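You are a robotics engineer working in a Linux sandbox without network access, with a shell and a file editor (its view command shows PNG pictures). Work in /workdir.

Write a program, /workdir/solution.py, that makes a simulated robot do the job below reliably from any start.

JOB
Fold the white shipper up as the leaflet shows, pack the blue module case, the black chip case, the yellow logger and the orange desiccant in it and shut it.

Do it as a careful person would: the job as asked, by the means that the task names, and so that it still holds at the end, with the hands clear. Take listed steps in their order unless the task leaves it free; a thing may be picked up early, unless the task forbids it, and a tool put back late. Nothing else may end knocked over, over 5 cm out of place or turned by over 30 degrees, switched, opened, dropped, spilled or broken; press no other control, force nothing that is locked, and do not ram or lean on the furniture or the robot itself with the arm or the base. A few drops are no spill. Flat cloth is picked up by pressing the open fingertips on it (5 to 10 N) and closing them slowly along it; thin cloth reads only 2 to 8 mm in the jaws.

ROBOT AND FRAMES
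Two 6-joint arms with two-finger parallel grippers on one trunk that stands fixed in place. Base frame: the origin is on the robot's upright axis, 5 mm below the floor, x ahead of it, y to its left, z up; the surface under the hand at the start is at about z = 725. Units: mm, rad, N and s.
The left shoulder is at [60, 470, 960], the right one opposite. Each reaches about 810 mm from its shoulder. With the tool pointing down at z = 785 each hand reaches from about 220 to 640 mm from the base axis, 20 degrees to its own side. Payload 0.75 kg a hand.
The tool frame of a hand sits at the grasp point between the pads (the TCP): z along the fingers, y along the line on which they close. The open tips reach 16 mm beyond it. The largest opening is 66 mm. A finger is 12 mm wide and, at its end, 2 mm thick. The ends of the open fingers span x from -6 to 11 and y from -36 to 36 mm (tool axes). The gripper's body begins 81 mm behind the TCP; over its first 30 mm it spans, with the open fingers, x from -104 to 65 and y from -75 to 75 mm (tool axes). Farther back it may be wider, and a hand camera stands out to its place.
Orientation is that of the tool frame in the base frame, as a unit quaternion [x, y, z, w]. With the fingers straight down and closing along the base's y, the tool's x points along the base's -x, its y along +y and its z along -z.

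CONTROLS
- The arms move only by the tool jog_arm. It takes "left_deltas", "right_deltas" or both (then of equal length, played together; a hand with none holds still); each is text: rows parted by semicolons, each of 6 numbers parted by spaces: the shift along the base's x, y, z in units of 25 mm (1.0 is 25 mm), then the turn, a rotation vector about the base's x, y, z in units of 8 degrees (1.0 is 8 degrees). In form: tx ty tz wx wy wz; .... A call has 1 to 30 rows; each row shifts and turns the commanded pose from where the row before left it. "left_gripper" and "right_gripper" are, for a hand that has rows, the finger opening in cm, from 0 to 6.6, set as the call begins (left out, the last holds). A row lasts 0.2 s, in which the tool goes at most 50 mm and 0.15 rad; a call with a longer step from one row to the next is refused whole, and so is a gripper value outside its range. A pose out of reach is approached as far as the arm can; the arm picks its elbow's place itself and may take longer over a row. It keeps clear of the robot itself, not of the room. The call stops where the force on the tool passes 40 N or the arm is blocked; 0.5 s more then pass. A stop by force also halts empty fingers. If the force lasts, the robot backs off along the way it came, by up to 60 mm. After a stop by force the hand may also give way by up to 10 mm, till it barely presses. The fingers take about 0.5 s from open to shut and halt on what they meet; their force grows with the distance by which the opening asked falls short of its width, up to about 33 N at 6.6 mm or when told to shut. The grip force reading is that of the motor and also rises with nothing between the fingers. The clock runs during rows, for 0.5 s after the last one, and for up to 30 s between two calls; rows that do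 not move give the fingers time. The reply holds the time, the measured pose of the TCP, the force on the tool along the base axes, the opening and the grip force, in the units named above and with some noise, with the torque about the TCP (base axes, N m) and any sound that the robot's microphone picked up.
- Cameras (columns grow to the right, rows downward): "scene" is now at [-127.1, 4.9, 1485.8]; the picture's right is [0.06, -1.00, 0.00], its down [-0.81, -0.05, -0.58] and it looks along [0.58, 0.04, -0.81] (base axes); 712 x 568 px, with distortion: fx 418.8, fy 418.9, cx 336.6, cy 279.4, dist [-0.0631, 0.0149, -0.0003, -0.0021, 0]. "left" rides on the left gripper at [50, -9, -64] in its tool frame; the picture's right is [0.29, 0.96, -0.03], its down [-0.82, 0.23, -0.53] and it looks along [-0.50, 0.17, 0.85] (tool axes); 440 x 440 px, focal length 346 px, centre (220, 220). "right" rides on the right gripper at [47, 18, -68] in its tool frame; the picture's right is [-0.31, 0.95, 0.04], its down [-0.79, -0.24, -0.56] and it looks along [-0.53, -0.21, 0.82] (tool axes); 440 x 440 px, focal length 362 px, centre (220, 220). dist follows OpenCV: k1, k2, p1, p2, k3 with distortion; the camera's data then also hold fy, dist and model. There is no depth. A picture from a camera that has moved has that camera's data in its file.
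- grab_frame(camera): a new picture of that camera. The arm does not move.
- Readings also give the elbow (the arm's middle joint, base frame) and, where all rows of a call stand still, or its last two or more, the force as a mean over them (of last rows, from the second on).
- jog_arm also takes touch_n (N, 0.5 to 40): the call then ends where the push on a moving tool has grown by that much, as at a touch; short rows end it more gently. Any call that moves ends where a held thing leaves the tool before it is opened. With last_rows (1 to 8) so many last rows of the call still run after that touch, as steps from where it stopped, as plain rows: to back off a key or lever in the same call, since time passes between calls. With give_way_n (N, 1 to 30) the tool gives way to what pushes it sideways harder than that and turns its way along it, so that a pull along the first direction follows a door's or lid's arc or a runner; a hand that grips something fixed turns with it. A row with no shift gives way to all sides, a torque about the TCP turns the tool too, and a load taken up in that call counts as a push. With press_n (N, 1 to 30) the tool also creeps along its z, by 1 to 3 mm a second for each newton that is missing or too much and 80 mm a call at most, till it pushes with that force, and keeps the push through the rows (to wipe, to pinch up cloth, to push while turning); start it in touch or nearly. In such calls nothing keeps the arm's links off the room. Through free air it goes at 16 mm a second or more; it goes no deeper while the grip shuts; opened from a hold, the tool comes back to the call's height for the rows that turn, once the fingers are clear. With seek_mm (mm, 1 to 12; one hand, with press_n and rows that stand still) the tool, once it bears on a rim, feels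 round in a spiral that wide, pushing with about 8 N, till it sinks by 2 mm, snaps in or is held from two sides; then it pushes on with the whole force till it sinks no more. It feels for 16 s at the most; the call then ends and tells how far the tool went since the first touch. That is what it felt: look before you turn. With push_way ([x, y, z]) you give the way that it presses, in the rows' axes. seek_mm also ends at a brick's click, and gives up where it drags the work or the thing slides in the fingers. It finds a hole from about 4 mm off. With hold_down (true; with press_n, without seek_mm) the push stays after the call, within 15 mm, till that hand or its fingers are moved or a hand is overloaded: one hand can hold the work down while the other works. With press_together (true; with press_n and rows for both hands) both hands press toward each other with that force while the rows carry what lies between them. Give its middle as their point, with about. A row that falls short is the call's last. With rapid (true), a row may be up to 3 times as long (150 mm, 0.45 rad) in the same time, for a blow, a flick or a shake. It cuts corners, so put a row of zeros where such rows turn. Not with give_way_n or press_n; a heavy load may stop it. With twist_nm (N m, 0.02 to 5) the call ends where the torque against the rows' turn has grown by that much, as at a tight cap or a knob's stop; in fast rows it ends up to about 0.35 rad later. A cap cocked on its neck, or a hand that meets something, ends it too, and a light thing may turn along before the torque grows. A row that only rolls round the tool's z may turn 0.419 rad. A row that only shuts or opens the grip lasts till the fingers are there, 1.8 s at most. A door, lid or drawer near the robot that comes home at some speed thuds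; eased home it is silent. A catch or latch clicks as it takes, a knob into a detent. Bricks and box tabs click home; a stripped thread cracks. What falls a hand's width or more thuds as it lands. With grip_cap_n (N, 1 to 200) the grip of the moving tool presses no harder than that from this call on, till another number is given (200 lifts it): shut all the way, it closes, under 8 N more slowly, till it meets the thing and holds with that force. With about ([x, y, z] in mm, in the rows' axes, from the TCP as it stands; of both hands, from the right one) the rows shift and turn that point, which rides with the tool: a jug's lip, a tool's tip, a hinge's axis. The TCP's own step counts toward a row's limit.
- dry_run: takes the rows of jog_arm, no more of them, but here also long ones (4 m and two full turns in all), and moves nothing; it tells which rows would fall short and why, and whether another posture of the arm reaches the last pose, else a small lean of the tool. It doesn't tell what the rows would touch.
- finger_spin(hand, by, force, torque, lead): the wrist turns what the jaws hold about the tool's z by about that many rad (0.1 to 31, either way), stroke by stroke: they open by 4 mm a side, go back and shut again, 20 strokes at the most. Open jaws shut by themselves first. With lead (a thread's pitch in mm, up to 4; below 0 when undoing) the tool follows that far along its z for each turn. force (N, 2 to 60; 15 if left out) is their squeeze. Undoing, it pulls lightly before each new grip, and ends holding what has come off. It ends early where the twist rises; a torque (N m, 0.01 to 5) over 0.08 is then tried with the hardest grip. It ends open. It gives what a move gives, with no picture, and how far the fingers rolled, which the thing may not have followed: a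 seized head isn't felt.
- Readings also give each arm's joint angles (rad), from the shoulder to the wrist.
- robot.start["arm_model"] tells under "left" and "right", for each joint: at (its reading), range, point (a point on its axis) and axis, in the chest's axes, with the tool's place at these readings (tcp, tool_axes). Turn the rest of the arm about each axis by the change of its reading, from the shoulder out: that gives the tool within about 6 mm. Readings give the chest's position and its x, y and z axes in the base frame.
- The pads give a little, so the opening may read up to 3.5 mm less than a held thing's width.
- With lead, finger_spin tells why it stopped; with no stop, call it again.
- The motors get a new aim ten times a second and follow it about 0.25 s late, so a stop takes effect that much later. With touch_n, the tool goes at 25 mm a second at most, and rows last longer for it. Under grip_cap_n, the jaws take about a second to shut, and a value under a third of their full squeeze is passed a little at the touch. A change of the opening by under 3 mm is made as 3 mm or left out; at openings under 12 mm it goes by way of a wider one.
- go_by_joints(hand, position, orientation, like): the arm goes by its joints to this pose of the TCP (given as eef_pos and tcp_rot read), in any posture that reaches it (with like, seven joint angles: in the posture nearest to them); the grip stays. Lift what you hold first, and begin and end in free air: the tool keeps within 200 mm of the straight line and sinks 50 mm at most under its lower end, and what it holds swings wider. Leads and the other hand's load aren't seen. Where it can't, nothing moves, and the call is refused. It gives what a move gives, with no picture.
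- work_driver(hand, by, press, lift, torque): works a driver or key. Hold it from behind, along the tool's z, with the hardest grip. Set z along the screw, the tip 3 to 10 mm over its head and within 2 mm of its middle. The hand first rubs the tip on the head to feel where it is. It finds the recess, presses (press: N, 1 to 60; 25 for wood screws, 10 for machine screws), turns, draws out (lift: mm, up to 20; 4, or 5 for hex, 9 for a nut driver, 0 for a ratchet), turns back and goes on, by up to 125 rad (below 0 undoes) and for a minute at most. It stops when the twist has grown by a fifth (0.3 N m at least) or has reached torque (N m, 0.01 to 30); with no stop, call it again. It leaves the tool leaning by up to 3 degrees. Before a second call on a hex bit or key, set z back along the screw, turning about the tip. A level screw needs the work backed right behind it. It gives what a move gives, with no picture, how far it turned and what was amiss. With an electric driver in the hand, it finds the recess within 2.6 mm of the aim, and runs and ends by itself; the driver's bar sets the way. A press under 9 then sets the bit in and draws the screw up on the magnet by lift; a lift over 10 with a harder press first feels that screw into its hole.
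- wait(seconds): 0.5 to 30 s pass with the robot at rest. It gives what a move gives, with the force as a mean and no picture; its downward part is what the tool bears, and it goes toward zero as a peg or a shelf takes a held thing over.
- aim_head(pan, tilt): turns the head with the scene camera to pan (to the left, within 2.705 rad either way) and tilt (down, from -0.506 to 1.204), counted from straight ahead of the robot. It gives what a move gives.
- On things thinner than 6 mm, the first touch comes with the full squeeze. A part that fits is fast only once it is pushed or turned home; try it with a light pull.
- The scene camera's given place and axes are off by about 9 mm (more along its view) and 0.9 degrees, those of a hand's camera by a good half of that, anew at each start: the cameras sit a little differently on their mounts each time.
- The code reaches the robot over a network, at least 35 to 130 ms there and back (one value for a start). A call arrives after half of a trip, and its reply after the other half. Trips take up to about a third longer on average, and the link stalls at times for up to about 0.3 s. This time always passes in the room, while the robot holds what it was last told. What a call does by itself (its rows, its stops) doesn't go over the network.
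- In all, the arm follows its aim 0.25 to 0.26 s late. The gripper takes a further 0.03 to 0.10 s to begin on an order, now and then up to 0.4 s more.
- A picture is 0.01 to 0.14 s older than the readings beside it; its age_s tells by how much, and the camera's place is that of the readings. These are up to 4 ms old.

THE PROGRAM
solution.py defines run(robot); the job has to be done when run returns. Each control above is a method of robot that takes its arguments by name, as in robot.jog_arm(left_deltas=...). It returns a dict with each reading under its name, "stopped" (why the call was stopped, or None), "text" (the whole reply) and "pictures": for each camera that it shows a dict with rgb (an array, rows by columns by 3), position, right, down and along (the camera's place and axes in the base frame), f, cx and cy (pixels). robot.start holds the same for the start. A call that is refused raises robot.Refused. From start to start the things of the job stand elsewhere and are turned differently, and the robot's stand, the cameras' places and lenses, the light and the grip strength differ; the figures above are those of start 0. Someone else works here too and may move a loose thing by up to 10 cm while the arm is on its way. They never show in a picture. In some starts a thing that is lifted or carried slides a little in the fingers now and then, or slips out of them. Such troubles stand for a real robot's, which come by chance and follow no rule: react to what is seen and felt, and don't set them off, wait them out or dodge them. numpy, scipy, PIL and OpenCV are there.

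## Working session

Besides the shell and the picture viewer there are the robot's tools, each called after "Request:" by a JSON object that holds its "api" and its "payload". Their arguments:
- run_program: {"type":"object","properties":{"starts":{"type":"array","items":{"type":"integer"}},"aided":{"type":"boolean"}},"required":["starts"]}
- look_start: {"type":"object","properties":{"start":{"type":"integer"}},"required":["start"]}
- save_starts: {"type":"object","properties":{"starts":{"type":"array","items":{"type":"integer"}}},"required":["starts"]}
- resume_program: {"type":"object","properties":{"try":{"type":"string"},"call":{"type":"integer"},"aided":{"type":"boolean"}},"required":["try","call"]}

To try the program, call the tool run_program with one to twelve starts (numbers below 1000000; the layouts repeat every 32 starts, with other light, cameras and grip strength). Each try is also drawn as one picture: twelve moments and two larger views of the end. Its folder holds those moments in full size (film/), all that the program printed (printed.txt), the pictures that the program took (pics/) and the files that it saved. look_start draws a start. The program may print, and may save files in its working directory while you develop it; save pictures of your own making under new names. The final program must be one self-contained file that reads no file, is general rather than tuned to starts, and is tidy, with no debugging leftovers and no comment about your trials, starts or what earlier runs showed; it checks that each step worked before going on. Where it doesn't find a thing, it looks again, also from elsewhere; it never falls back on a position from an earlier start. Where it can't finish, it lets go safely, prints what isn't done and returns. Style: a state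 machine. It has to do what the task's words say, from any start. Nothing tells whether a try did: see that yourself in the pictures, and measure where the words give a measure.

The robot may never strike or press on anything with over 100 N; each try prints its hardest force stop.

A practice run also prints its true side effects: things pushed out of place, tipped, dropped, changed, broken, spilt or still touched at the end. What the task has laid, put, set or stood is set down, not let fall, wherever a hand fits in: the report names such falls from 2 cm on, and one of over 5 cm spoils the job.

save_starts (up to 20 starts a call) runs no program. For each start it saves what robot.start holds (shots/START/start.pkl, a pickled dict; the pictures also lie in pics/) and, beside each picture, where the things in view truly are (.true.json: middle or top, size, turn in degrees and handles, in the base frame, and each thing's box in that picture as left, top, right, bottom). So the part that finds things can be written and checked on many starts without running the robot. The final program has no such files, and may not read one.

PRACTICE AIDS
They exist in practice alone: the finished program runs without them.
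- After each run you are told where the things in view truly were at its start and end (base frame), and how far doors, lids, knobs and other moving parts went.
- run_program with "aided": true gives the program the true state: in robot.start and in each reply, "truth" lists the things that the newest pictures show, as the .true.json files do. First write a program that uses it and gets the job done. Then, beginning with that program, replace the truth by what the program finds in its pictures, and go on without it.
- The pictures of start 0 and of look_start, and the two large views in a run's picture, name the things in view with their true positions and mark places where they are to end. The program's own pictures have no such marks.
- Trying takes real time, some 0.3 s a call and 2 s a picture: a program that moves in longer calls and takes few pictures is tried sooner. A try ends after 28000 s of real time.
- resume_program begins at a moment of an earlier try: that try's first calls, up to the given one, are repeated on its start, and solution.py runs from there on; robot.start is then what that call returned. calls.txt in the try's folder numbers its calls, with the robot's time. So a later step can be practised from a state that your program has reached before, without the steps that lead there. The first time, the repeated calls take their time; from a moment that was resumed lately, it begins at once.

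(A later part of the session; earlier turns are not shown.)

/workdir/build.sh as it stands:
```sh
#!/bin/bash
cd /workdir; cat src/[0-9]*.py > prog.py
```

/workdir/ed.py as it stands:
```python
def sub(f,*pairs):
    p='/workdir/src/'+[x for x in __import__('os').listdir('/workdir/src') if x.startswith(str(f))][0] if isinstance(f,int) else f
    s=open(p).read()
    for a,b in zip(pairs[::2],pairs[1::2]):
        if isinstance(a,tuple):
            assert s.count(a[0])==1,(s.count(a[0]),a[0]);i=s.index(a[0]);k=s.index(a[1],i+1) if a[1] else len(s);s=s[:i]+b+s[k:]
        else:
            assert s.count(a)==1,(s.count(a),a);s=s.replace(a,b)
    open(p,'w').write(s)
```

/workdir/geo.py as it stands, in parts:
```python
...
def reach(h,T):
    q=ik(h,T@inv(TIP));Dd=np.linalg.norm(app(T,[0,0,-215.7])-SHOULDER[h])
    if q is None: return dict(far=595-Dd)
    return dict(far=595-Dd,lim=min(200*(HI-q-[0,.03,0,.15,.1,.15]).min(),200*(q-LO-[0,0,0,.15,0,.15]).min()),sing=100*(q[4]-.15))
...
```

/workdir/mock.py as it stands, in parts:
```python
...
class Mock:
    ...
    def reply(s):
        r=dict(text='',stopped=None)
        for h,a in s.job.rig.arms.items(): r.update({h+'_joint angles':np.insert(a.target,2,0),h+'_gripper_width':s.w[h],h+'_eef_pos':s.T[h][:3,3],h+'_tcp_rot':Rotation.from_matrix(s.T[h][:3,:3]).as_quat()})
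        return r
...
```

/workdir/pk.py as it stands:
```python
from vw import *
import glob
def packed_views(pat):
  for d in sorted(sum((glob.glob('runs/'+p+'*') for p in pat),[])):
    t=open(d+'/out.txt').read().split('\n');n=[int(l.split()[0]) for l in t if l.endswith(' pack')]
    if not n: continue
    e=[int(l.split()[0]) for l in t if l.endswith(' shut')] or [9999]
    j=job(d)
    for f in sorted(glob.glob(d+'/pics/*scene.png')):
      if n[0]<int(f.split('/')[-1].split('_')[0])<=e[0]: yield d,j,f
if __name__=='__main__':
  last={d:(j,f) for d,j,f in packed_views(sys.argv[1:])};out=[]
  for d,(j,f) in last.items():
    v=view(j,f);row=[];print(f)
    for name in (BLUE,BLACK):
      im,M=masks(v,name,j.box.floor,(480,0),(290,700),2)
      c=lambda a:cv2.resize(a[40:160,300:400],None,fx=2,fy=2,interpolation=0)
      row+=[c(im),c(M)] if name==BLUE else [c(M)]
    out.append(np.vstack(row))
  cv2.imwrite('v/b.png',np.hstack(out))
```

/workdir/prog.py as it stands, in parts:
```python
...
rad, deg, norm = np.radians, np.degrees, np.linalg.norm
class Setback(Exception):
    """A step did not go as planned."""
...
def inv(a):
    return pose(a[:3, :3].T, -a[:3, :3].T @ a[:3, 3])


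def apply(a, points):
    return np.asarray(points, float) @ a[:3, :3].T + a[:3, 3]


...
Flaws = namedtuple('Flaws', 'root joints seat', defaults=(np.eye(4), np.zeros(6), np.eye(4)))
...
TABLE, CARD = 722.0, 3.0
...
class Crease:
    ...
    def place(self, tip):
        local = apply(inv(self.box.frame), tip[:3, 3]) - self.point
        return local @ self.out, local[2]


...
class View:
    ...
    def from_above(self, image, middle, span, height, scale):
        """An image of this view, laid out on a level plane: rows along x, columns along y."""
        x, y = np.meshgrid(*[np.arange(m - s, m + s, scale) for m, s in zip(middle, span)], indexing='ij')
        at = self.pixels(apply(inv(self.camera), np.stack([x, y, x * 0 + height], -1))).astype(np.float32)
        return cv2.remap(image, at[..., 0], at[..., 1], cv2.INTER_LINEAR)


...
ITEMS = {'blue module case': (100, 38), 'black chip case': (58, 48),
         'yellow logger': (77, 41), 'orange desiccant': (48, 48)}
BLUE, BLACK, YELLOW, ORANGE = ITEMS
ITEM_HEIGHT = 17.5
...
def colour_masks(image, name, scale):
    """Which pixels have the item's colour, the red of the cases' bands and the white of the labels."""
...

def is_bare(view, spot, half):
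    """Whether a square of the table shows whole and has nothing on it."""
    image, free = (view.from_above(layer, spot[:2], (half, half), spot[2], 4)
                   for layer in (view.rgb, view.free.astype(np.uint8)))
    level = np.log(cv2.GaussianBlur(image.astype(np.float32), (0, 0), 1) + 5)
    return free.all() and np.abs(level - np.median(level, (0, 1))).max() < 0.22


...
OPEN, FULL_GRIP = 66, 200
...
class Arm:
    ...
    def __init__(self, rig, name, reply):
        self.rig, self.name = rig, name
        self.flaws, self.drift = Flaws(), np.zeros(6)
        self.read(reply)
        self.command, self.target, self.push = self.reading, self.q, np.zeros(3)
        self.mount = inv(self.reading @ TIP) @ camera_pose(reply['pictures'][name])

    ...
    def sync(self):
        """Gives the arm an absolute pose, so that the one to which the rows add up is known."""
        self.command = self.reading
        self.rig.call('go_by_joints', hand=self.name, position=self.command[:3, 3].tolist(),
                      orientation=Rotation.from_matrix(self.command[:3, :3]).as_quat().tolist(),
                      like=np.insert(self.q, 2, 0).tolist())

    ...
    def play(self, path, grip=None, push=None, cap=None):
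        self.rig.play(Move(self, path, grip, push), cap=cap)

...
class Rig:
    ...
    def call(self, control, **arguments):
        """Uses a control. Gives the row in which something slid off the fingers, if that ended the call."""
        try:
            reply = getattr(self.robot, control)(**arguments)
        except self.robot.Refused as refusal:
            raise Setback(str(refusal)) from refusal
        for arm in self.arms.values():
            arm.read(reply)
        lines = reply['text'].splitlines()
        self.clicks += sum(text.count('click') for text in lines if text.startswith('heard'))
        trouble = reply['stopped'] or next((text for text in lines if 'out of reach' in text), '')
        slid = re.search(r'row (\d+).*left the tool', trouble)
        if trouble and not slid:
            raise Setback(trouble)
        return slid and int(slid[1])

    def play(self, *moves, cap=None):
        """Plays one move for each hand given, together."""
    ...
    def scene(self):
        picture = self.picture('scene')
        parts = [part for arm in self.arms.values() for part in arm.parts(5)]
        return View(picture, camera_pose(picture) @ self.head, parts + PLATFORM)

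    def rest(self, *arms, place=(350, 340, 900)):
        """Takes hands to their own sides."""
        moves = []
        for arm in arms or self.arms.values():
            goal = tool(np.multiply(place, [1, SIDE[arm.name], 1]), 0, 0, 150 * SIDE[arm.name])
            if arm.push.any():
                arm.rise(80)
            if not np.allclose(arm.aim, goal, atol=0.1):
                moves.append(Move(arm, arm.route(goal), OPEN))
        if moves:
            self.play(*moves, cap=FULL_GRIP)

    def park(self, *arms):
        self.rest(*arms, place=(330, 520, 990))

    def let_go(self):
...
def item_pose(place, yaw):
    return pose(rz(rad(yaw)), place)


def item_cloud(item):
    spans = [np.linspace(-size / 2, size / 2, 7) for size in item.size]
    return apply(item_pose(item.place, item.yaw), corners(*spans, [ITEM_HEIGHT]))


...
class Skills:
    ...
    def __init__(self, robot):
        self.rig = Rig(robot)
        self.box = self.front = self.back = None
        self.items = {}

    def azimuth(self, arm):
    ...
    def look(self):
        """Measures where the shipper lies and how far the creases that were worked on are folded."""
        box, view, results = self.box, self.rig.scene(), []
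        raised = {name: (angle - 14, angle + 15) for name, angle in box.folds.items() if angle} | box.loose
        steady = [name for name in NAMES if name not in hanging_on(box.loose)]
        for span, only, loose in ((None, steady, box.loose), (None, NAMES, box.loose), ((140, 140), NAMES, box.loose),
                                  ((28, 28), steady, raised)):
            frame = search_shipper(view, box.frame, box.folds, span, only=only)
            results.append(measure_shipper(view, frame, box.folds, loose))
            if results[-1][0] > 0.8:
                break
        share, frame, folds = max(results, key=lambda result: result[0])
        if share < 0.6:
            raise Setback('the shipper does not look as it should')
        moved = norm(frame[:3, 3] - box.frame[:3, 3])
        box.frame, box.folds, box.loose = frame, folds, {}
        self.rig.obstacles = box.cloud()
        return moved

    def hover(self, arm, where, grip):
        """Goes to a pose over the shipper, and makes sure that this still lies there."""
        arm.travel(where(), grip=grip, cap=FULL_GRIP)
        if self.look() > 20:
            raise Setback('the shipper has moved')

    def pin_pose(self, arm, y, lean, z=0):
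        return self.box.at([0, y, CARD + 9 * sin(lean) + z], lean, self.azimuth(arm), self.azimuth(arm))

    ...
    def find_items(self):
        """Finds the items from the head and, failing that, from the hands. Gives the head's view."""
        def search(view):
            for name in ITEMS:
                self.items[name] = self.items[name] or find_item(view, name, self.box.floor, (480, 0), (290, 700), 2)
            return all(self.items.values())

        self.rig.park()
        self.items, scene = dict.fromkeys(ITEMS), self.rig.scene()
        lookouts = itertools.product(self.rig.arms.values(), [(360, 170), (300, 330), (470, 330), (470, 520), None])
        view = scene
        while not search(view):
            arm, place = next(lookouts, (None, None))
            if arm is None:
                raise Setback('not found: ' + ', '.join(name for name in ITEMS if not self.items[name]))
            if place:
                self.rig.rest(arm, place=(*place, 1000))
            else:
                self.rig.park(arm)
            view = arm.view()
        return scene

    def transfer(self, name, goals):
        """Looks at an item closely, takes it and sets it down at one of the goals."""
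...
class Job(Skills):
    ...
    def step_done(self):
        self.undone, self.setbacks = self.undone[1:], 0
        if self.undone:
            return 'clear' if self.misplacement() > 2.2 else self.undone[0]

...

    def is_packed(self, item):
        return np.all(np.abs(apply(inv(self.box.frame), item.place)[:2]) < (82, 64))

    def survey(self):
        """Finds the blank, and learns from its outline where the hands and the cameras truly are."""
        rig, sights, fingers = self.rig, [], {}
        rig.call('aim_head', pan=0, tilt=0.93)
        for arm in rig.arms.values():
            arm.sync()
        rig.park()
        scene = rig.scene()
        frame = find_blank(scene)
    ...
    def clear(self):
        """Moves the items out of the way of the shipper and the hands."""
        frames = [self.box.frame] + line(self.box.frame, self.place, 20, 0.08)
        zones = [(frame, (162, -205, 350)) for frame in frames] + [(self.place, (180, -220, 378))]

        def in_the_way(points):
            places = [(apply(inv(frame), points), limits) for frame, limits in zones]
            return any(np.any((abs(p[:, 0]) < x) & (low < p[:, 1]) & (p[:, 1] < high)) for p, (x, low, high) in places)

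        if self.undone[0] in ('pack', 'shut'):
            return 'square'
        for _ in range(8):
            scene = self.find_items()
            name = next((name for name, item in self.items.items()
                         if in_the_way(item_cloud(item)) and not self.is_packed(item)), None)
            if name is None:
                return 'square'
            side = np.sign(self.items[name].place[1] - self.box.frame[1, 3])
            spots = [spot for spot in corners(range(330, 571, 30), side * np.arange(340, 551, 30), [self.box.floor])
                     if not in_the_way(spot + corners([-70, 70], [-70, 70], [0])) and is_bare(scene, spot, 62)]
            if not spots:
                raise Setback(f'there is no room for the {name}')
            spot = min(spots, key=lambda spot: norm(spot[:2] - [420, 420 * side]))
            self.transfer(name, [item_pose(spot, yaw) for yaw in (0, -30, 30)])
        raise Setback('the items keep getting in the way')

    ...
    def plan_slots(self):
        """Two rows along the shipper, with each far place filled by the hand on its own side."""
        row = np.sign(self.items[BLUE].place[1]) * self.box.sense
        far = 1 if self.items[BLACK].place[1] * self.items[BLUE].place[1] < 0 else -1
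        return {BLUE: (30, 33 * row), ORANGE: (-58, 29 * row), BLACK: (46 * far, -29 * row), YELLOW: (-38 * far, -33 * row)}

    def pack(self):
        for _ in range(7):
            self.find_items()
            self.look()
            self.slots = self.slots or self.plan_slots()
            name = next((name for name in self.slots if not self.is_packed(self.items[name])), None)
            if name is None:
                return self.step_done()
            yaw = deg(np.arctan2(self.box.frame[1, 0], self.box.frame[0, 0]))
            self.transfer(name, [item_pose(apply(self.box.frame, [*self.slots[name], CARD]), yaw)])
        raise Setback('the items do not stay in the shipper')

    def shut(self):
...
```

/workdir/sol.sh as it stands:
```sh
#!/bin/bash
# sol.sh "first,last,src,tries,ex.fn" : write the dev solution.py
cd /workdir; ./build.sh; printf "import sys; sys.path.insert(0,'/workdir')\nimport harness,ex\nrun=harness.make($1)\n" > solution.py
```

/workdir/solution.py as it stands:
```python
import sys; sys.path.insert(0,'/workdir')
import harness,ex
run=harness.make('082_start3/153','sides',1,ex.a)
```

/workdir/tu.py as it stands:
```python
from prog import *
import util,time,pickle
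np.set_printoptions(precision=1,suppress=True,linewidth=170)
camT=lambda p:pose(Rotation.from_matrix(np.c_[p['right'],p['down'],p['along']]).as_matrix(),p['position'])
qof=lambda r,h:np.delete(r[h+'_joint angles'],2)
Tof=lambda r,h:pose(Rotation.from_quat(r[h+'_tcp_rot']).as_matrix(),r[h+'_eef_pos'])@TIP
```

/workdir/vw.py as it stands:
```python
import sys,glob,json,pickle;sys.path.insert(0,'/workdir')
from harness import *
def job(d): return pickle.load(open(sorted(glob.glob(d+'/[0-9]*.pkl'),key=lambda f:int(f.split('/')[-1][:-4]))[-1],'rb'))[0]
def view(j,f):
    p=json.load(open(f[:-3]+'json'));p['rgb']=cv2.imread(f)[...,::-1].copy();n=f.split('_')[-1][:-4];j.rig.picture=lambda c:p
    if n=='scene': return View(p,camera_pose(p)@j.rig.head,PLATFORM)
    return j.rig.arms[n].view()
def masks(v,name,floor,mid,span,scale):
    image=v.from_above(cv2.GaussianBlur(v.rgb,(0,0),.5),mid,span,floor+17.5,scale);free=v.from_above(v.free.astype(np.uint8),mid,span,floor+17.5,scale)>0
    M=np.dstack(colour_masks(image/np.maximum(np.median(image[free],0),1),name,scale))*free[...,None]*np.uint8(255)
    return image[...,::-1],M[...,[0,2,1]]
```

```bash
cd /workdir; export OMP_NUM_THREADS=1 OPENBLAS_NUM_THREADS=1; python3 - <<'E'
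from ed import sub
sub(4,("        trouble = reply['stopped'] or next(","        slid = re.search"),
'''        shortfalls = re.findall(r'(\\w+) hand out of reach.*short by ([\\d.]+) mm and ([\\d.]+) rad', reply['text'])
        for name, distance, angle in shortfalls:
            self.arms[name].strayed = True
            if float(distance) > 8 or float(angle) > 0.1:
                raise Setback(f'the {name} hand falls short')
        trouble = reply['stopped'] or ''
''',
"        self.command = self.reading\n        self.rig.call('go_by_joints'","        self.command, self.strayed = self.reading, False\n        self.rig.call('go_by_joints'",
"self.flaws, self.drift = Flaws(), np.zeros(6)","self.flaws, self.drift, self.strayed = Flaws(), np.zeros(6), False",
'''            self.play(*moves, cap=FULL_GRIP)
''','''            self.play(*moves, cap=FULL_GRIP)
        for move in moves:
            if move.arm.strayed:
                move.arm.sync()
''')
sub(3,"def is_bare(",'''def shows_at(view, name, frame, slot):
    """Whether an item's colours show in its slot, against the card round it."""
    middle, turned = frame[:3, 3], frame[:2, :2]
    image = view.from_above(cv2.GaussianBlur(view.rgb, (0, 0), 0.5), middle[:2], (120, 120), middle[2] + ITEM_HEIGHT, 2)
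    own, red, _ = colour_masks(image / (0.65 * np.median(image, (0, 1)) + 1), name, 2)
    inside = (np.abs((2 * np.indices(own.shape).transpose(1, 2, 0) - 120) @ turned - slot) < np.add(ITEMS[name], 8) / 2).all(2)
    return own[inside].mean() > 0.025 and (own | red)[inside].mean() > 0.06


def is_bare(''')
sub(6,'''        self.box = self.front = self.back = None
        self.items = {}
''','''        self.box = self.front = self.back = self.scene = None
        self.items, self.packed = {}, {}
''',
"        box, view, results = self.box, self.rig.scene(), []\n","        self.scene = self.rig.scene()\n        box, view, results = self.box, self.scene, []\n",
('''        """Finds the items from the head and''',"        def search(view):"),'''        """Checks on the packed items, and finds the others from the head or, failing that, from the hands."""
''',
"            for name in ITEMS:\n                self.items[name] =","            for name in self.items:\n                self.items[name] =",
"        self.items, scene = dict.fromkeys(ITEMS), self.rig.scene()\n",'''        self.look()
        view = self.scene
        self.packed = {name: slot for name, slot in self.packed.items() if shows_at(view, name, self.box.frame, slot)}
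        self.items = {name: None for name in ITEMS if name not in self.packed}
''',
"        view = scene\n","",
"for name in ITEMS if not self.items[name]))","for name, item in self.items.items() if not item))",
"        return scene\n",'''        for name, item in list(self.items.items()):
            slot = apply(inv(self.box.frame), item.place)[:2]
            if np.all(np.abs(slot) < (82, 64)):
                self.packed[self.items.pop(name).name] = slot
''')
sub(7,("    def is_packed(","    def survey("),"",
("            scene = self.find_items()","            if name is None:"),'''            self.find_items()
            name = next((name for name, item in self.items.items() if in_the_way(item_cloud(item))), None)
''',
"is_bare(scene, spot, 62)","is_bare(self.scene, spot, 62)",
("        row = np.sign(self.items[BLUE]","        return {BLUE"),'''        blue, black = (np.sign(self.items[name].place[1]) if name in self.items else 1 for name in (BLUE, BLACK))
        row, far = blue * self.box.sense, -blue * black
''',
("            self.look()\n            self.slots = ","        raise Setback('the items do not stay"),'''            self.slots = self.slots or self.plan_slots()
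            if not self.items:
                return self.step_done()
            name, frame = next(name for name in self.slots if name in self.items), self.box.frame
            yaw = deg(np.arctan2(frame[1, 0], frame[0, 0]))
            self.transfer(name, [item_pose(apply(frame, [*self.slots[name], CARD]), yaw)])
            self.packed[name] = self.slots[name]
''')
E
./build.sh; python3 - <<'E'
from pk import *
import prog
for d,j,f in packed_views(['087','088']):
    v=view(j,f);o=[]
    for name,slot in j.slots.items():
        frame=j.box.frame;middle, turned = frame[:3, 3], frame[:2, :2]
        image = v.from_above(cv2.GaussianBlur(v.rgb, (0, 0), 0.5), middle[:2], (120, 120), middle[2] + ITEM_HEIGHT, 2)
        own, red, _ = colour_masks(image / (0.65 * np.median(image, (0, 1)) + 1), name, 2)
        inside = (np.abs((2 * np.indices(own.shape).transpose(1, 2, 0) - 120) @ turned - slot) < np.add(ITEMS[name], 8) / 2).all(2)
        o.append('%s %2.0f %2.0f %d'%(name[:3],100*own[inside].mean(),100*red[inside].mean(),shows_at(v,name,frame,slot)))
    print(f[5:-10],*o,sep=' | ')
E
cat mock.py | head -50
```

```text
087_start1/pics/395 | blu  0  0 0 | ora  0  0 0 | bla  0  0 0 | yel  0  0 0
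087_start1/pics/406 | blu  0  0 0 | ora  0  0 0 | bla  0  0 0 | yel  0  0 0
087_start1/pics/408 | blu  0  0 0 | ora  0  0 0 | bla  0  0 0 | yel  0  0 0
087_start1/pics/410 | blu  0  0 0 | ora  0  0 0 | bla  0  0 0 | yel  0  0 0
087_start1/pics/417 | blu  0  0 0 | ora  0  0 0 | bla  0  0 0 | yel  0  0 0
087_start1/pics/419 | blu  0  0 0 | ora  0  0 0 | bla  0  0 0 | yel  0  0 0
087_start1/pics/426 | blu  0  0 0 | ora  0  0 0 | bla  0  0 0 | yel  0  0 0
087_start1/pics/428 | blu  0  0 0 | ora  0  0 0 | bla  0  0 0 | yel  0  0 0
087_start1/pics/429 | blu  0  0 0 | ora  0  0 0 | bla  0  0 0 | yel  0  0 0
087_start1/pics/442 | blu 19  5 1 | ora  0  0 0 | bla  0  0 0 | yel  0  0 0
087_start1/pics/443 | blu 20  6 1 | ora  0  0 0 | bla  0  0 0 | yel  0  0 0
087_start1/pics/456 | blu 24  5 1 | ora 42  0 1 | bla  0  0 0 | yel  0  0 0
087_start1/pics/459 | blu 22  4 1 | ora 42  0 1 | bla  0  0 0 | yel  0  0 0
087_start1/pics/472 | blu 23  4 1 | ora 43  0 1 | bla 18 13 1 | yel  0  0 0
087_start1/pics/493 | blu 24  4 1 | ora 42  0 1 | bla 19 13 1 | yel  0  0 0
087_start1/pics/509 | blu 23  5 1 | ora 43  0 1 | bla 19 13 1 | yel  0  0 0
087_start1/pics/511 | blu 23  5 1 | ora 42  0 1 | bla 19 13 1 | yel  0  0 0
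087_start1/pics/513 | blu 23  4 1 | ora 43  0 1 | bla 18 13 1 | yel  0  0 0
087_start1/pics/534 | blu 23  4 1 | ora 43  0 1 | bla 19 13 1 | yel  0  0 0
087_start2/pics/479 | blu  0  0 0 | ora  0  0 0 | bla  0  0 0 | yel  0  0 0
087_start2/pics/483 | blu  0  0 0 | ora  0  0 0 | bla  0  0 0 | yel  0  0 0
087_start2/pics/493 | blu  0  0 0 | ora  0  0 0 | bla  0  0 0 | yel  0  0 0
087_start2/pics/504 | blu  0  0 0 | ora  0  0 0 | bla  0  0 0 | yel  0  0 0
087_start2/pics/506 | blu  0  0 0 | ora  0  0 0 | bla  0  0 0 | yel  0  0 0
087_start2/pics/508 | blu  0  0 0 | ora  0  0 0 | bla  0  0 0 | yel  0  0 0
087_start2/pics/515 | blu  0  0 0 | ora  0  0 0 | bla  0  0 0 | yel  0  0 0
087_start2/pics/517 | blu  0  0 0 | ora  0  0 0 | bla  0  0 0 | yel  0  0 0
087_start2/pics/518 | blu  0  0 0 | ora  0  0 0 | bla  0  0 0 | yel  0  0 0
087_start2/pics/531 | blu 29  5 1 | ora  0  0 0 | bla  0  0 0 | yel  0  0 0
087_start2/pics/532 | blu 29  4 1 | ora  0  0 0 | bla  0  0 0 | yel  0  0 0
"""offline kinematic check: mock.py first last [starts...]"""
from tu import *
import prog,sys,traceback,harness
from multiprocessing import Pool
class Refused(Exception): pass
def edgepts(P): return np.vstack([np.linspace(a,b,5) for a,b in itertools.combinations(P,2)])
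class Mock:
    Refused=Refused
    def __init__(s,i): s.start=util.start(i);s.T={h:Tof(s.start,h)@inv(TIP) for h in SIDE};s.w=dict.fromkeys(SIDE,66);s.worst={};s.rows=0;s.held=0
    def note(s,k,v):
        if v<s.worst.get(k,(1e9,))[0]: s.worst[k]=(round(v,2 if abs(v)<1 else None),[f.lineno for f in traceback.extract_stack() if f.filename.endswith('prog.py')][:2])
    def reply(s):
        r=dict(text='',stopped=None)
        for h,a in s.job.rig.arms.items(): r.update({h+'_joint angles':np.insert(a.target,2,0),h+'_gripper_width':s.w[h],h+'_eef_pos':s.T[h][:3,3],h+'_tcp_rot':Rotation.from_matrix(s.T[h][:3,:3]).as_quat()})
        return r
    def go_by_joints(s,**k): return s.reply()
    def wait(s,seconds): s.rows+=seconds*5;return s.reply()
    def jog_arm(s,**k):
        for h in SIDE:
            if h+'_gripper' in k: s.w[h]=max(k[h+'_gripper']*10,s.held if k.get('grip_cap_n')==12 else 0)
            if h+'_deltas' in k:
                R=np.array([r.split() for r in k[h+'_deltas'].split(';')],float);s.note('row',min(1-norm(R[:,:3],axis=1).max()/2,1-rad(norm(R[:,3:],axis=1).max()*8)/.15))
        s.rows+=len(R)+3;return s.reply()
def one(i):
    m=Mock(i%32);j=m.job=Job(m);t=util.truth(i%32);w=t['white shipper'];rng=np.random.default_rng(i);z=w['centre'][2]-1.5;out=[]
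    B=pose(rz(rad(w['yaw'])),[*w['centre'][:2],z]);B=B@np.diag([np.sign(B[0,0]),1,1,1])
    I={n:Item(n,np.r_[t[n]['centre'][:2],z],t[n]['yaw'],np.array(t[n]['size'][:2])) for n in ITEMS}
    fl={h:Flaws(joints=rad(rng.normal(0,[1,.4,.3,3,1.2,1.8]))) for h in SIDE}
    m.aim_head=lambda **k:m.reply();j.rig.scene=lambda:None;prog.find_blank=lambda v:B;prog.find_camera=lambda *a:0;prog.find_fingers=lambda *a:0;prog.calibrate=lambda *a:(fl,np.eye(4),B,25);j.rig.clicks=2
    for a in j.rig.arms.values(): a.view=lambda **k:None
    def fi(v,n,*a): m.held=I[n].size[1]*(a[-1]<1);return I[n]
    prog.find_item=fi;prog.is_bare=lambda v,p,h:all(np.abs(item_cloud(it)-p)[:,:2].max(1).min()>h+8 for it in I.values())
    def look(): j.box.loose={};j.rig.obstacles=j.box.cloud();m.held=0;return 0
    j.look=look;tr=j.transfer;play=j.rig.play
    def transfer(n,g,*a):
        r=tr(n,g,*a);I[n]=I[n]._replace(place=g[0][:3,3],yaw=0);m.held=0
        if len(g)>1: out.append(n[:3])
        return r
    j.transfer=transfer
    def play2(*moves,cap=None):
        A=j.rig.arms;P={h:[a.aim] for h,a in A.items()};P.update({v.arm.name:v.path for v in moves});play(*moves,cap=cap)
        for k in range(0,max(map(len,P.values())),2):
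            T={h:p[min(k,len(p)-1)] for h,p in P.items()}
            if norm(T['left'][:3,3]-T['right'][:3,3])<350: m.note('arms',hand_gap(T['left'],m.w['left'],apply(T['right'],np.vstack([edgepts(p) for p in hand_parts(m.w['right'])]))))
            for v in moves:
                h=v.arm.name;q=v.arm.joints(T[h]);H=np.vstack([apply(x,np.vstack(HAND_PARTS)) for x in (T[h],forward(h,q))])
                m.note('body',np.maximum(H[:,0]-197,H[:,2]-870).min());m.note('q5',q[4]);m.note('q3',q[2]);m.note('lim',min(*(HIGH-q),*(q-LOW)))
    j.rig.play=play2
    try:
        while (n:=j.state): j.state=getattr(j,n)();out+=["%d,%d"%tuple(j.place[:2,3])]*(n=="survey")Traceback (most recent call last):
  File "<stdin>", line 5, in <module>
AttributeError: 'NoneType' object has no attribute 'items'
```

```bash
cd /workdir; export OMP_NUM_THREADS=1 OPENBLAS_NUM_THREADS=1; python3 - <<'E'
from ed import sub
sub(3,("    middle, turned = frame[:3, 3]","\n\ndef is_bare"),'''    image = view.from_above(cv2.GaussianBlur(view.rgb, (0, 0), 0.5), frame[:2, 3], (120, 120),
                            frame[2, 3] + ITEM_HEIGHT, 2)
    own = colour_masks(image / (0.65 * np.median(image, (0, 1)) + 1), name, 2)[0]
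    places = (2 * np.indices(own.shape).transpose(1, 2, 0) - 120) @ frame[:2, :2]
    return own[(np.abs(places - slot) < np.add(ITEMS[name], 8) / 2).all(2)].mean() > 0.06
''',"colours show in its slot","colour shows in its slot")
sub('/workdir/mock.py',"    prog.find_item=fi;","    prog.shows_at=lambda *a:True;prog.find_item=fi;")
E
./sol.sh "None,None,3"; python3 mock.py 2>&1 | cut -c1-150 | grep -v "done\b" | head -5; nproc
```

```text
0 412,-57
1 416,-57
2 412,-57 blu yel
3 432,-67 yel ora
4 420,-57 bla
1
```

Request:
{"api": "run_program", "payload": {"starts": [39,3,4,28,5,10], "aided": true}}

```text
start 39: the program ran to its end; ended at 1552 s after 610 calls; force stops 0; side effects: none; picture: runs/091_start39/film.png
truly, at the start (base frame, mm): white shipper middle [443.0, -56.0, 717.0], turned 11.0 degrees; blue module case middle [545.0, -388.0, 723.0], turned -109.0 degrees; white shipper inside top [443.0, -55.0, 718.0], turned 11.0 degrees; black chip case middle [335.0, 446.0, 724.0], turned 71.0 degrees; yellow logger middle [459.0, -474.0, 724.0], turned 98.0 degrees; orange desiccant middle [458.0, 402.0, 724.0], turned -28.0 degrees; white shipper left front ear middle [340.0, -190.0, 717.0], turned to -0.0 degrees (shut 90.0, open 0.0); white shipper front wall middle [463.0, -166.0, 717.0], turned to -0.0 degrees (shut 90.0, open 0.0); white shipper wall top middle [469.0, -193.0, 717.0], turned to -0.0 degrees (shut 90.0, open 0.0); white shipper inner wall middle [474.0, -220.0, 717.0], turned to -0.0 degrees (shut 90.0, open 0.0); white shipper left side middle [319.0, -80.0, 717.0], turned to 0.0 degrees (shut 90.0, open 0.0); white shipper right front ear middle [587.0, -144.0, 717.0], turned to -0.0 degrees (shut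 90.0, open 0.0); white shipper left back ear middle [299.0, 29.0, 717.0], turned to 0.0 degrees (shut 90.0, open 0.0); white shipper left lid wing middle [288.0, 139.0, 717.0], turned to 0.0 degrees (shut 90.0, open 0.0); white shipper lid middle [403.0, 157.0, 717.0], turned to 0.0 degrees (shut 90.0, open 0.0); white shipper back wall middle [422.0, 53.0, 717.0], turned to -0.0 degrees (shut 90.0, open 0.0)
truly, at the end (base frame, mm): 
truly, parts that move: white shipper left front ear turns from 90 (shut) to 0 (open) degrees: -0 at the start, -35.5 to 135.9 on the way, 89.6 at the end; white shipper front wall turns from 90 (shut) to 0 (open) degrees: -0 at the start, -0 to 92.2 on the way, 89.4 at the end; white shipper wall top turns from 90 (shut) to 0 (open) degrees: -0 at the start, -0.4 to 93.8 on the way, 93.6 at the end; white shipper inner wall turns from 90 (shut) to 0 (open) degrees: -0 at the start, -0 to 110.5 on the way, 85.5 at the end; white shipper left side turns from 90 (shut) to 0 (open) degrees: 0 at the start, 0 to 148.6 on the way, 89.7 at the end; white shipper right front ear turns from 90 (shut) to 0 (open) degrees: -0 at the start, -24.4 to 138 on the way, 89.6 at the end; white shipper left back ear turns from 90 (shut) to 0 (open) degrees: 0 at the start, -35.5 to 146.5 on the way, 89.4 at the end; white shipper left lid wing turns from 90 (shut) to 0 (open) degrees: 0 at the start, -0.1 to 146 on the way, 87.9 at the end

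start 3: the program ran to its end; ended at 1532 s after 597 calls; force stops 2, the hardest at 47 N; side effects: none; picture: runs/091_start3/film.png
truly, at the start (base frame, mm): white shipper middle [371.0, -73.0, 730.0], turned 35.0 degrees; blue module case middle [330.0, -387.0, 736.0], turned -78.0 degrees; white shipper inside top [370.0, -72.0, 731.0], turned 35.0 degrees; black chip case middle [306.0, 377.0, 737.0], turned -78.0 degrees; yellow logger middle [416.0, 246.0, 738.0], turned 72.0 degrees; orange desiccant middle [553.0, -306.0, 738.0], turned -19.0 degrees; white shipper inner wall middle [466.0, -210.0, 730.0], turned to -0.0 degrees (shut 90.0, open 0.0); white shipper wall top middle [451.0, -188.0, 730.0], turned to -0.0 degrees (shut 90.0, open 0.0); white shipper front wall middle [435.0, -165.0, 730.0], turned to -0.0 degrees (shut 90.0, open 0.0); white shipper left front ear middle [332.0, -238.0, 730.0], turned to -0.0 degrees (shut 90.0, open 0.0); white shipper right lid wing middle [340.0, 174.0, 730.0], turned to 0.0 degrees (shut 90.0, open 0.0); white shipper right back ear middle [411.0, 89.0, 730.0], turned to 0.0 degrees (shut 90.0, open 0.0); white shipper lid middle [247.0, 105.0, 730.0], turned to -0.0 degrees (shut 90.0, open 0.0); white shipper back wall middle [308.0, 18.0, 730.0], turned to -0.0 degrees (shut 90.0, open 0.0); white shipper lid flap middle [189.0, 188.0, 730.0], turned to 0.0 degrees (shut 90.0, open 0.0); white shipper right front ear middle [539.0, -94.0, 730.0], turned to -0.0 degrees (shut 90.0, open 0.0)
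truly, at the end (base frame, mm): yellow logger middle [356.0, 28.0, 741.0], turned -1.0 degrees
truly, parts that move: white shipper inner wall turns from 90 (shut) to 0 (open) degrees: -0 at the start, -0.3 to 110.5 on the way, 85.7 at the end; white shipper wall top turns from 90 (shut) to 0 (open) degrees: -0 at the start, -0.3 to 93.7 on the way, 93.4 at the end; white shipper front wall turns from 90 (shut) to 0 (open) degrees: -0 at the start, -0 to 92.6 on the way, 89.4 at the end; white shipper left front ear turns from 90 (shut) to 0 (open) degrees: -0 at the start, -27.9 to 137.8 on the way, 89.6 at the end; white shipper right lid wing turns from 90 (shut) to 0 (open) degrees: 0 at the start, 0 to 149.2 on the way, 88.5 at the end; white shipper right back ear turns from 90 (shut) to 0 (open) degrees: 0 at the start, -27.9 to 147.8 on the way, 89.4 at the end; white shipper lid turns from 90 (shut) to 0 (open) degrees: -0 at the start, -2.4 to 94.8 on the way, 94.8 at the end; white shipper back wall turns from 90 (shut) to 0 (open) degrees: -0 at the start, -0.2 to 90.5 on the way, 87.6 at the end

start 4: the program ran to its end; ended at 873 s after 361 calls; force stops 1, the hardest at 40 N; side effects: shipper is still touched; picture: runs/091_start4/film.png
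truly, at the start (base frame, mm): white shipper middle [457.0, -125.0, 727.0], turned 35.0 degrees; blue module case middle [607.0, -408.0, 733.0], turned 83.0 degrees; white shipper inside top [456.0, -124.0, 728.0], turned 35.0 degrees; black chip case middle [489.0, 293.0, 734.0], turned -96.0 degrees; yellow logger middle [392.0, 414.0, 734.0], turned -62.0 degrees; orange desiccant middle [303.0, -411.0, 735.0], turned 161.0 degrees; white shipper lid middle [331.0, 52.0, 727.0], turned to 0.0 degrees (shut 90.0, open 0.0); white shipper lid flap middle [273.0, 135.0, 727.0], turned to 0.0 degrees (shut 90.0, open 0.0); white shipper right lid wing middle [424.0, 122.0, 727.0], turned to 0.0 degrees (shut 90.0, open 0.0); white shipper back wall middle [393.0, -34.0, 727.0], turned to -0.0 degrees (shut 90.0, open 0.0); white shipper left lid wing middle [235.0, -12.0, 727.0], turned to 0.0 degrees (shut 90.0, open 0.0); white shipper left side middle [354.0, -198.0, 727.0], turned to 0.0 degrees (shut 90.0, open 0.0); white shipper right back ear middle [496.0, 38.0, 727.0], turned to 0.0 degrees (shut 90.0, open 0.0); white shipper left front ear middle [419.0, -290.0, 727.0], turned to -0.0 degrees (shut 90.0, open 0.0); white shipper left back ear middle [290.0, -108.0, 727.0], turned to 0.0 degrees (shut 90.0, open 0.0); white shipper front wall middle [521.0, -216.0, 727.0], turned to -0.0 degrees (shut 90.0, open 0.0)
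truly, at the end (base frame, mm): white shipper middle [412.0, -61.0, 727.0], turned -1.0 degrees; blue module case middle [607.0, -408.0, 733.0], turned 83.0 degrees; white shipper inside top [412.0, -59.0, 728.0], turned -1.0 degrees; black chip case middle [507.0, 430.0, 734.0], turned -150.0 degrees; yellow logger middle [392.0, 414.0, 734.0], turned -62.0 degrees; orange desiccant middle [303.0, -411.0, 735.0], turned 161.0 degrees; white shipper back wall middle [414.0, 50.0, 727.0], turned to 0.0 degrees (shut 90.0, open 0.0); white shipper left side middle [307.0, -59.0, 751.0], turned to 81.8 degrees (shut 90.0, open 0.0); white shipper right side middle [518.0, -62.0, 751.0], turned to 81.3 degrees (shut 90.0, open 0.0); white shipper left front ear middle [335.0, -148.0, 755.0], turned to 79.0 degrees (shut 90.0, open 0.0); white shipper right front ear middle [488.0, -150.0, 755.0], turned to 81.4 degrees (shut 90.0, open 0.0); white shipper front wall middle [411.0, -172.0, 727.0], turned to 0.2 degrees (shut 90.0, open 0.0); white shipper lid middle [416.0, 156.0, 727.0], turned to -0.0 degrees (shut 90.0, open 0.0); white shipper wall top middle [410.0, -200.0, 727.0], turned to -0.3 degrees (shut 90.0, open 0.0); white shipper left lid wing middle [300.0, 161.0, 727.0], turned to 0.0 degrees (shut 90.0, open 0.0); white shipper inner wall middle [410.0, -227.0, 727.0], turned to -0.1 degrees (shut 90.0, open 0.0)
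truly, parts that move: white shipper lid turns from 90 (shut) to 0 (open) degrees: 0 at the start, -0.1 to 0.1 on the way, -0 at the end; white shipper lid flap turns from 90 (shut) to 0 (open) degrees: 0 at the start, 0 to 0 on the way, 0 at the end; white shipper right lid wing turns from 90 (shut) to 0 (open) degrees: 0 at the start, 0 to 0.7 on the way, 0.6 at the end; white shipper back wall turns from 90 (shut) to 0 (open) degrees: -0 at the start, -0.2 to 0.6 on the way, 0 at the end; white shipper left lid wing turns from 90 (shut) to 0 (open) degrees: 0 at the start, 0 to 0 on the way, 0 at the end; white shipper left side turns from 90 (shut) to 0 (open) degrees: 0 at the start, 0 to 146.7 on the way, 81.8 at the end; white shipper right back ear turns from 90 (shut) to 0 (open) degrees: 0 at the start, -77.4 to 148.4 on the way, 88.4 at the end; white shipper left front ear turns from 90 (shut) to 0 (open) degrees: -0 at the start, -27.9 to 133.4 on the way, 79 at the end

start 28: the program ran to its end; ended at 307 s after 170 calls; force stops 3, the hardest at 40 N; side effects: shipper is still touched; picture: runs/091_start28/film.png
truly, at the start (base frame, mm): white shipper middle [392.0, -98.0, 719.0], turned 176.0 degrees; blue module case middle [408.0, -509.0, 725.0], turned 18.0 degrees; white shipper inside top [392.0, -100.0, 720.0], turned 176.0 degrees; black chip case middle [249.0, -550.0, 727.0], turned -149.0 degrees; yellow logger middle [555.0, 170.0, 727.0], turned 21.0 degrees; orange desiccant middle [337.0, 196.0, 727.0], turned 62.0 degrees; white shipper front wall middle [400.0, 13.0, 719.0], turned to -0.0 degrees (shut 90.0, open 0.0); white shipper wall top middle [401.0, 41.0, 719.0], turned to -0.0 degrees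 (shut 90.0, open 0.0); white shipper inner wall middle [403.0, 68.0, 719.0], turned to -0.0 degrees (shut 90.0, open 0.0); white shipper right front ear middle [274.0, 22.0, 719.0], turned to -0.0 degrees (shut 90.0, open 0.0); white shipper right side middle [267.0, -90.0, 719.0], turned to 0.0 degrees (shut 90.0, open 0.0); white shipper left front ear middle [525.0, 6.0, 719.0], turned to -0.0 degrees (shut 90.0, open 0.0); white shipper lid middle [379.0, -315.0, 719.0], turned to 0.0 degrees (shut 90.0, open 0.0); white shipper lid flap middle [372.0, -416.0, 719.0], turned to 0.0 degrees (shut 90.0, open 0.0); white shipper back wall middle [385.0, -209.0, 719.0], turned to -0.0 degrees (shut 90.0, open 0.0); white shipper left side middle [518.0, -106.0, 719.0], turned to 0.0 degrees (shut 90.0, open 0.0)
truly, at the end (base frame, mm): white shipper middle [377.0, -100.0, 719.0], turned 171.0 degrees; blue module case middle [408.0, -509.0, 725.0], turned 18.0 degrees; white shipper inside top [377.0, -102.0, 720.0], turned 171.0 degrees; black chip case middle [249.0, -550.0, 727.0], turned -149.0 degrees; yellow logger middle [418.0, 437.0, 727.0], turned 151.0 degrees; orange desiccant middle [539.0, 437.0, 727.0], turned 63.0 degrees; white shipper left side middle [502.0, -119.0, 719.0], turned to 0.0 degrees (shut 90.0, open 0.0); white shipper front wall middle [394.0, 10.0, 719.0], turned to 0.1 degrees (shut 90.0, open 0.0); white shipper left back ear middle [485.0, -229.0, 719.0], turned to 0.0 degrees (shut 90.0, open 0.0); white shipper wall top middle [398.0, 38.0, 719.0], turned to -0.0 degrees (shut 90.0, open 0.0); white shipper inner wall middle [402.0, 65.0, 719.0], turned to -0.0 degrees (shut 90.0, open 0.0); white shipper right side middle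 [252.0, -81.0, 719.0], turned to 0.1 degrees (shut 90.0, open 0.0); white shipper back wall middle [360.0, -210.0, 719.0], turned to -0.0 degrees (shut 90.0, open 0.0); white shipper left front ear middle [519.0, -8.0, 719.0], turned to 0.0 degrees (shut 90.0, open 0.0); white shipper right front ear middle [270.0, 30.0, 719.0], turned to 0.1 degrees (shut 90.0, open 0.0); white shipper left lid wing middle [458.0, -336.0, 719.0], turned to 0.0 degrees (shut 90.0, open 0.0)
truly, parts that move: white shipper front wall turns from 90 (shut) to 0 (open) degrees: -0 at the start, -0 to 0.1 on the way, 0.1 at the end; white shipper wall top turns from 90 (shut) to 0 (open) degrees: -0 at the start, -0 to -0 on the way, -0 at the end; white shipper inner wall turns from 90 (shut) to 0 (open) degrees: -0 at the start, -0 to -0 on the way, -0 at the end; white shipper right front ear turns from 90 (shut) to 0 (open) degrees: -0 at the start, -0 to 0.1 on the way, 0.1 at the end; white shipper right side turns from 90 (shut) to 0 (open) degrees: 0 at the start, 0 to 0.1 on the way, 0.1 at the end; white shipper left front ear turns from 90 (shut) to 0 (open) degrees: -0 at the start, -0 to -0 on the way, 0 at the end; white shipper lid turns from 90 (shut) to 0 (open) degrees: 0 at the start, 0 to 0 on the way, 0 at the end; white shipper lid flap turns from 90 (shut) to 0 (open) degrees: 0 at the start, 0 to 0 on the way, 0 at the end

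start 5: the program ran to its end; ended at 549 s after 253 calls; force stops 2, the hardest at 40 N; side effects: shipper is still touched; picture: runs/091_start5/film.png
truly, at the start (base frame, mm): white shipper middle [448.0, -92.0, 726.0], turned 33.0 degrees; blue module case middle [337.0, 446.0, 734.0], turned -40.0 degrees; white shipper inside top [447.0, -91.0, 728.0], turned 33.0 degrees; black chip case middle [534.0, 261.0, 733.0], turned 125.0 degrees; yellow logger middle [494.0, -440.0, 734.0], turned -24.0 degrees; orange desiccant middle [401.0, -312.0, 735.0], turned -64.0 degrees; white shipper left side middle [342.0, -160.0, 726.0], turned to 0.0 degrees (shut 90.0, open 0.0); white shipper left front ear middle [403.0, -255.0, 726.0], turned to -0.0 degrees (shut 90.0, open 0.0); white shipper front wall middle [509.0, -186.0, 726.0], turned to -0.0 degrees (shut 90.0, open 0.0); white shipper left back ear middle [282.0, -67.0, 726.0], turned to 0.0 degrees (shut 90.0, open 0.0); white shipper wall top middle [524.0, -209.0, 726.0], turned to -0.0 degrees (shut 90.0, open 0.0); white shipper inner wall middle [538.0, -232.0, 726.0], turned to -0.0 degrees (shut 90.0, open 0.0); white shipper back wall middle [388.0, 2.0, 726.0], turned to -0.0 degrees (shut 90.0, open 0.0); white shipper lid middle [331.0, 91.0, 726.0], turned to -0.0 degrees (shut 90.0, open 0.0); white shipper right lid wing middle [427.0, 156.0, 726.0], turned to 0.0 degrees (shut 90.0, open 0.0); white shipper lid flap middle [276.0, 176.0, 726.0], turned to 0.0 degrees (shut 90.0, open 0.0)
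truly, at the end (base frame, mm): white shipper middle [427.0, -145.0, 726.0], turned 75.0 degrees; blue module case middle [337.0, 446.0, 734.0], turned -40.0 degrees; white shipper inside top [425.0, -145.0, 728.0], turned 75.0 degrees; black chip case middle [458.0, 429.0, 733.0], turned 150.0 degrees; yellow logger middle [494.0, -440.0, 734.0], turned -24.0 degrees; orange desiccant middle [390.0, -429.0, 735.0], turned -64.0 degrees; white shipper front wall middle [534.0, -175.0, 726.0], turned to 0.2 degrees (shut 90.0, open 0.0); white shipper wall top middle [561.0, -182.0, 727.0], turned to -0.0 degrees (shut 90.0, open 0.0); white shipper inner wall middle [587.0, -190.0, 727.0], turned to -0.0 degrees (shut 90.0, open 0.0); white shipper right front ear middle [568.0, -56.0, 736.0], turned to 0.0 degrees (shut 90.0, open 0.0); white shipper left front ear middle [502.0, -297.0, 727.0], turned to 0.2 degrees (shut 90.0, open 0.0); white shipper right side middle [460.0, -26.0, 736.0], turned to 23.9 degrees (shut 90.0, open 0.0); white shipper left side middle [393.0, -267.0, 726.0], turned to 0.1 degrees (shut 90.0, open 0.0); white shipper back wall middle [320.0, -116.0, 726.0], turned to 0.0 degrees (shut 90.0, open 0.0); white shipper right back ear middle [353.0, 3.0, 736.0], turned to 0.0 degrees (shut 90.0, open 0.0); white shipper left back ear middle [287.0, -238.0, 726.0], turned to 0.0 degrees (shut 90.0, open 0.0)
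truly, parts that move: white shipper left side turns from 90 (shut) to 0 (open) degrees: 0 at the start, 0 to 0.1 on the way, 0.1 at the end; white shipper left front ear turns from 90 (shut) to 0 (open) degrees: -0 at the start, -0 to 0.2 on the way, 0.2 at the end; white shipper front wall turns from 90 (shut) to 0 (open) degrees: -0 at the start, -0 to 0.3 on the way, 0.2 at the end; white shipper left back ear turns from 90 (shut) to 0 (open) degrees: 0 at the start, 0 to 0 on the way, 0 at the end; white shipper wall top turns from 90 (shut) to 0 (open) degrees: -0 at the start, -0 to -0 on the way, -0 at the end; white shipper inner wall turns from 90 (shut) to 0 (open) degrees: -0 at the start, -0 to -0 on the way, -0 at the end; white shipper back wall turns from 90 (shut) to 0 (open) degrees: -0 at the start, -0.3 to 0.1 on the way, 0 at the end; white shipper lid turns from 90 (shut) to 0 (open) degrees: -0 at the start, -0 to -0 on the way, -0 at the end

start 10: the program ran to its end; ended at 960 s after 396 calls; force stops 3, the hardest at 49 N; side effects: shipper lid is still touched; picture: runs/091_start10/film.png
truly, at the start (base frame, mm): white shipper middle [477.0, 22.0, 716.0], turned 179.0 degrees; blue module case middle [531.0, 472.0, 723.0], turned 70.0 degrees; white shipper inside top [477.0, 20.0, 717.0], turned 179.0 degrees; black chip case middle [321.0, -405.0, 723.0], turned -74.0 degrees; yellow logger middle [259.0, -496.0, 723.0], turned -22.0 degrees; orange desiccant middle [506.0, 309.0, 724.0], turned 175.0 degrees; white shipper right front ear middle [353.0, 136.0, 716.0], turned to -0.0 degrees (shut 90.0, open 0.0); white shipper wall top middle [479.0, 161.0, 716.0], turned to -0.0 degrees (shut 90.0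, open 0.0); white shipper front wall middle [479.0, 133.0, 716.0], turned to -0.0 degrees (shut 90.0, open 0.0); white shipper inner wall middle [480.0, 188.0, 716.0], turned to -0.0 degrees (shut 90.0, open 0.0); white shipper right side middle [351.0, 24.0, 716.0], turned to 0.0 degrees (shut 90.0, open 0.0); white shipper right lid wing middle [357.0, -197.0, 716.0], turned to 0.0 degrees (shut 90.0, open 0.0); white shipper lid middle [473.0, -196.0, 716.0], turned to 0.0 degrees (shut 90.0, open 0.0); white shipper right back ear middle [349.0, -87.0, 716.0], turned to 0.0 degrees (shut 90.0, open 0.0); white shipper left front ear middle [605.0, 132.0, 716.0], turned to -0.0 degrees (shut 90.0, open 0.0); white shipper lid flap middle [471.0, -297.0, 716.0], turned to 0.0 degrees (shut 90.0, open 0.0)
truly, at the end (base frame, mm): white shipper middle [409.0, 60.0, 716.0], turned -179.0 degrees; white shipper inside top [409.0, 58.0, 717.0], turned -179.0 degrees; black chip case middle [321.0, -405.0, 723.0], turned -74.0 degrees; yellow logger middle [259.0, -496.0, 723.0], turned -22.0 degrees; white shipper right lid wing middle [298.0, -163.0, 716.0], turned to 0.0 degrees (shut 90.0, open 0.0); white shipper back wall middle [412.0, -51.0, 716.0], turned to -0.0 degrees (shut 90.0, open 0.0); white shipper lid middle [414.0, -157.0, 716.0], turned to 0.0 degrees (shut 90.0, open 0.0); white shipper right back ear middle [337.0, -27.0, 741.0], turned to 86.8 degrees (shut 90.0, open 0.0); white shipper left back ear middle [486.0, -23.0, 741.0], turned to 87.3 degrees (shut 90.0, open 0.0); white shipper left lid wing middle [528.0, -158.0, 724.0], turned to 25.7 degrees (shut 90.0, open 0.0); white shipper lid flap middle [416.0, -259.0, 716.0], turned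 to 0.0 degrees (shut 90.0, open 0.0); white shipper right side middle [307.0, 58.0, 740.0], turned to 88.9 degrees (shut 90.0, open 0.0); white shipper left side middle [511.0, 62.0, 740.0], turned to 88.9 degrees (shut 90.0, open 0.0); white shipper inner wall middle [408.0, 139.0, 742.0], turned to 96.8 degrees (shut 90.0, open 0.0); white shipper wall top middle [408.0, 143.0, 765.0], turned to 82.3 degrees (shut 90.0, open 0.0); white shipper front wall middle [408.0, 147.0, 740.0], turned to 89.5 degrees (shut 90.0, open 0.0)
truly, parts that move: white shipper right front ear turns from 90 (shut) to 0 (open) degrees: -0 at the start, -34.6 to 130.9 on the way, 89.6 at the end; white shipper wall top turns from 90 (shut) to 0 (open) degrees: -0 at the start, -0.5 to 82.3 on the way, 82.3 at the end; white shipper front wall turns from 90 (shut) to 0 (open) degrees: -0 at the start, -0 to 93.5 on the way, 89.5 at the end; white shipper inner wall turns from 90 (shut) to 0 (open) degrees: -0 at the start, -0.2 to 109.8 on the way, 96.8 at the end; white shipper right side turns from 90 (shut) to 0 (open) degrees: 0 at the start, 0 to 148.1 on the way, 88.9 at the end; white shipper right lid wing turns from 90 (shut) to 0 (open) degrees: 0 at the start, 0 to 0.4 on the way, 0 at the end; white shipper lid turns from 90 (shut) to 0 (open) degrees: 0 at the start, -0.1 to 0.1 on the way, 0 at the end; white shipper right back ear turns from 90 (shut) to 0 (open) degrees: 0 at the start, -34.6 to 146.1 on the way, 86.8 at the end
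```

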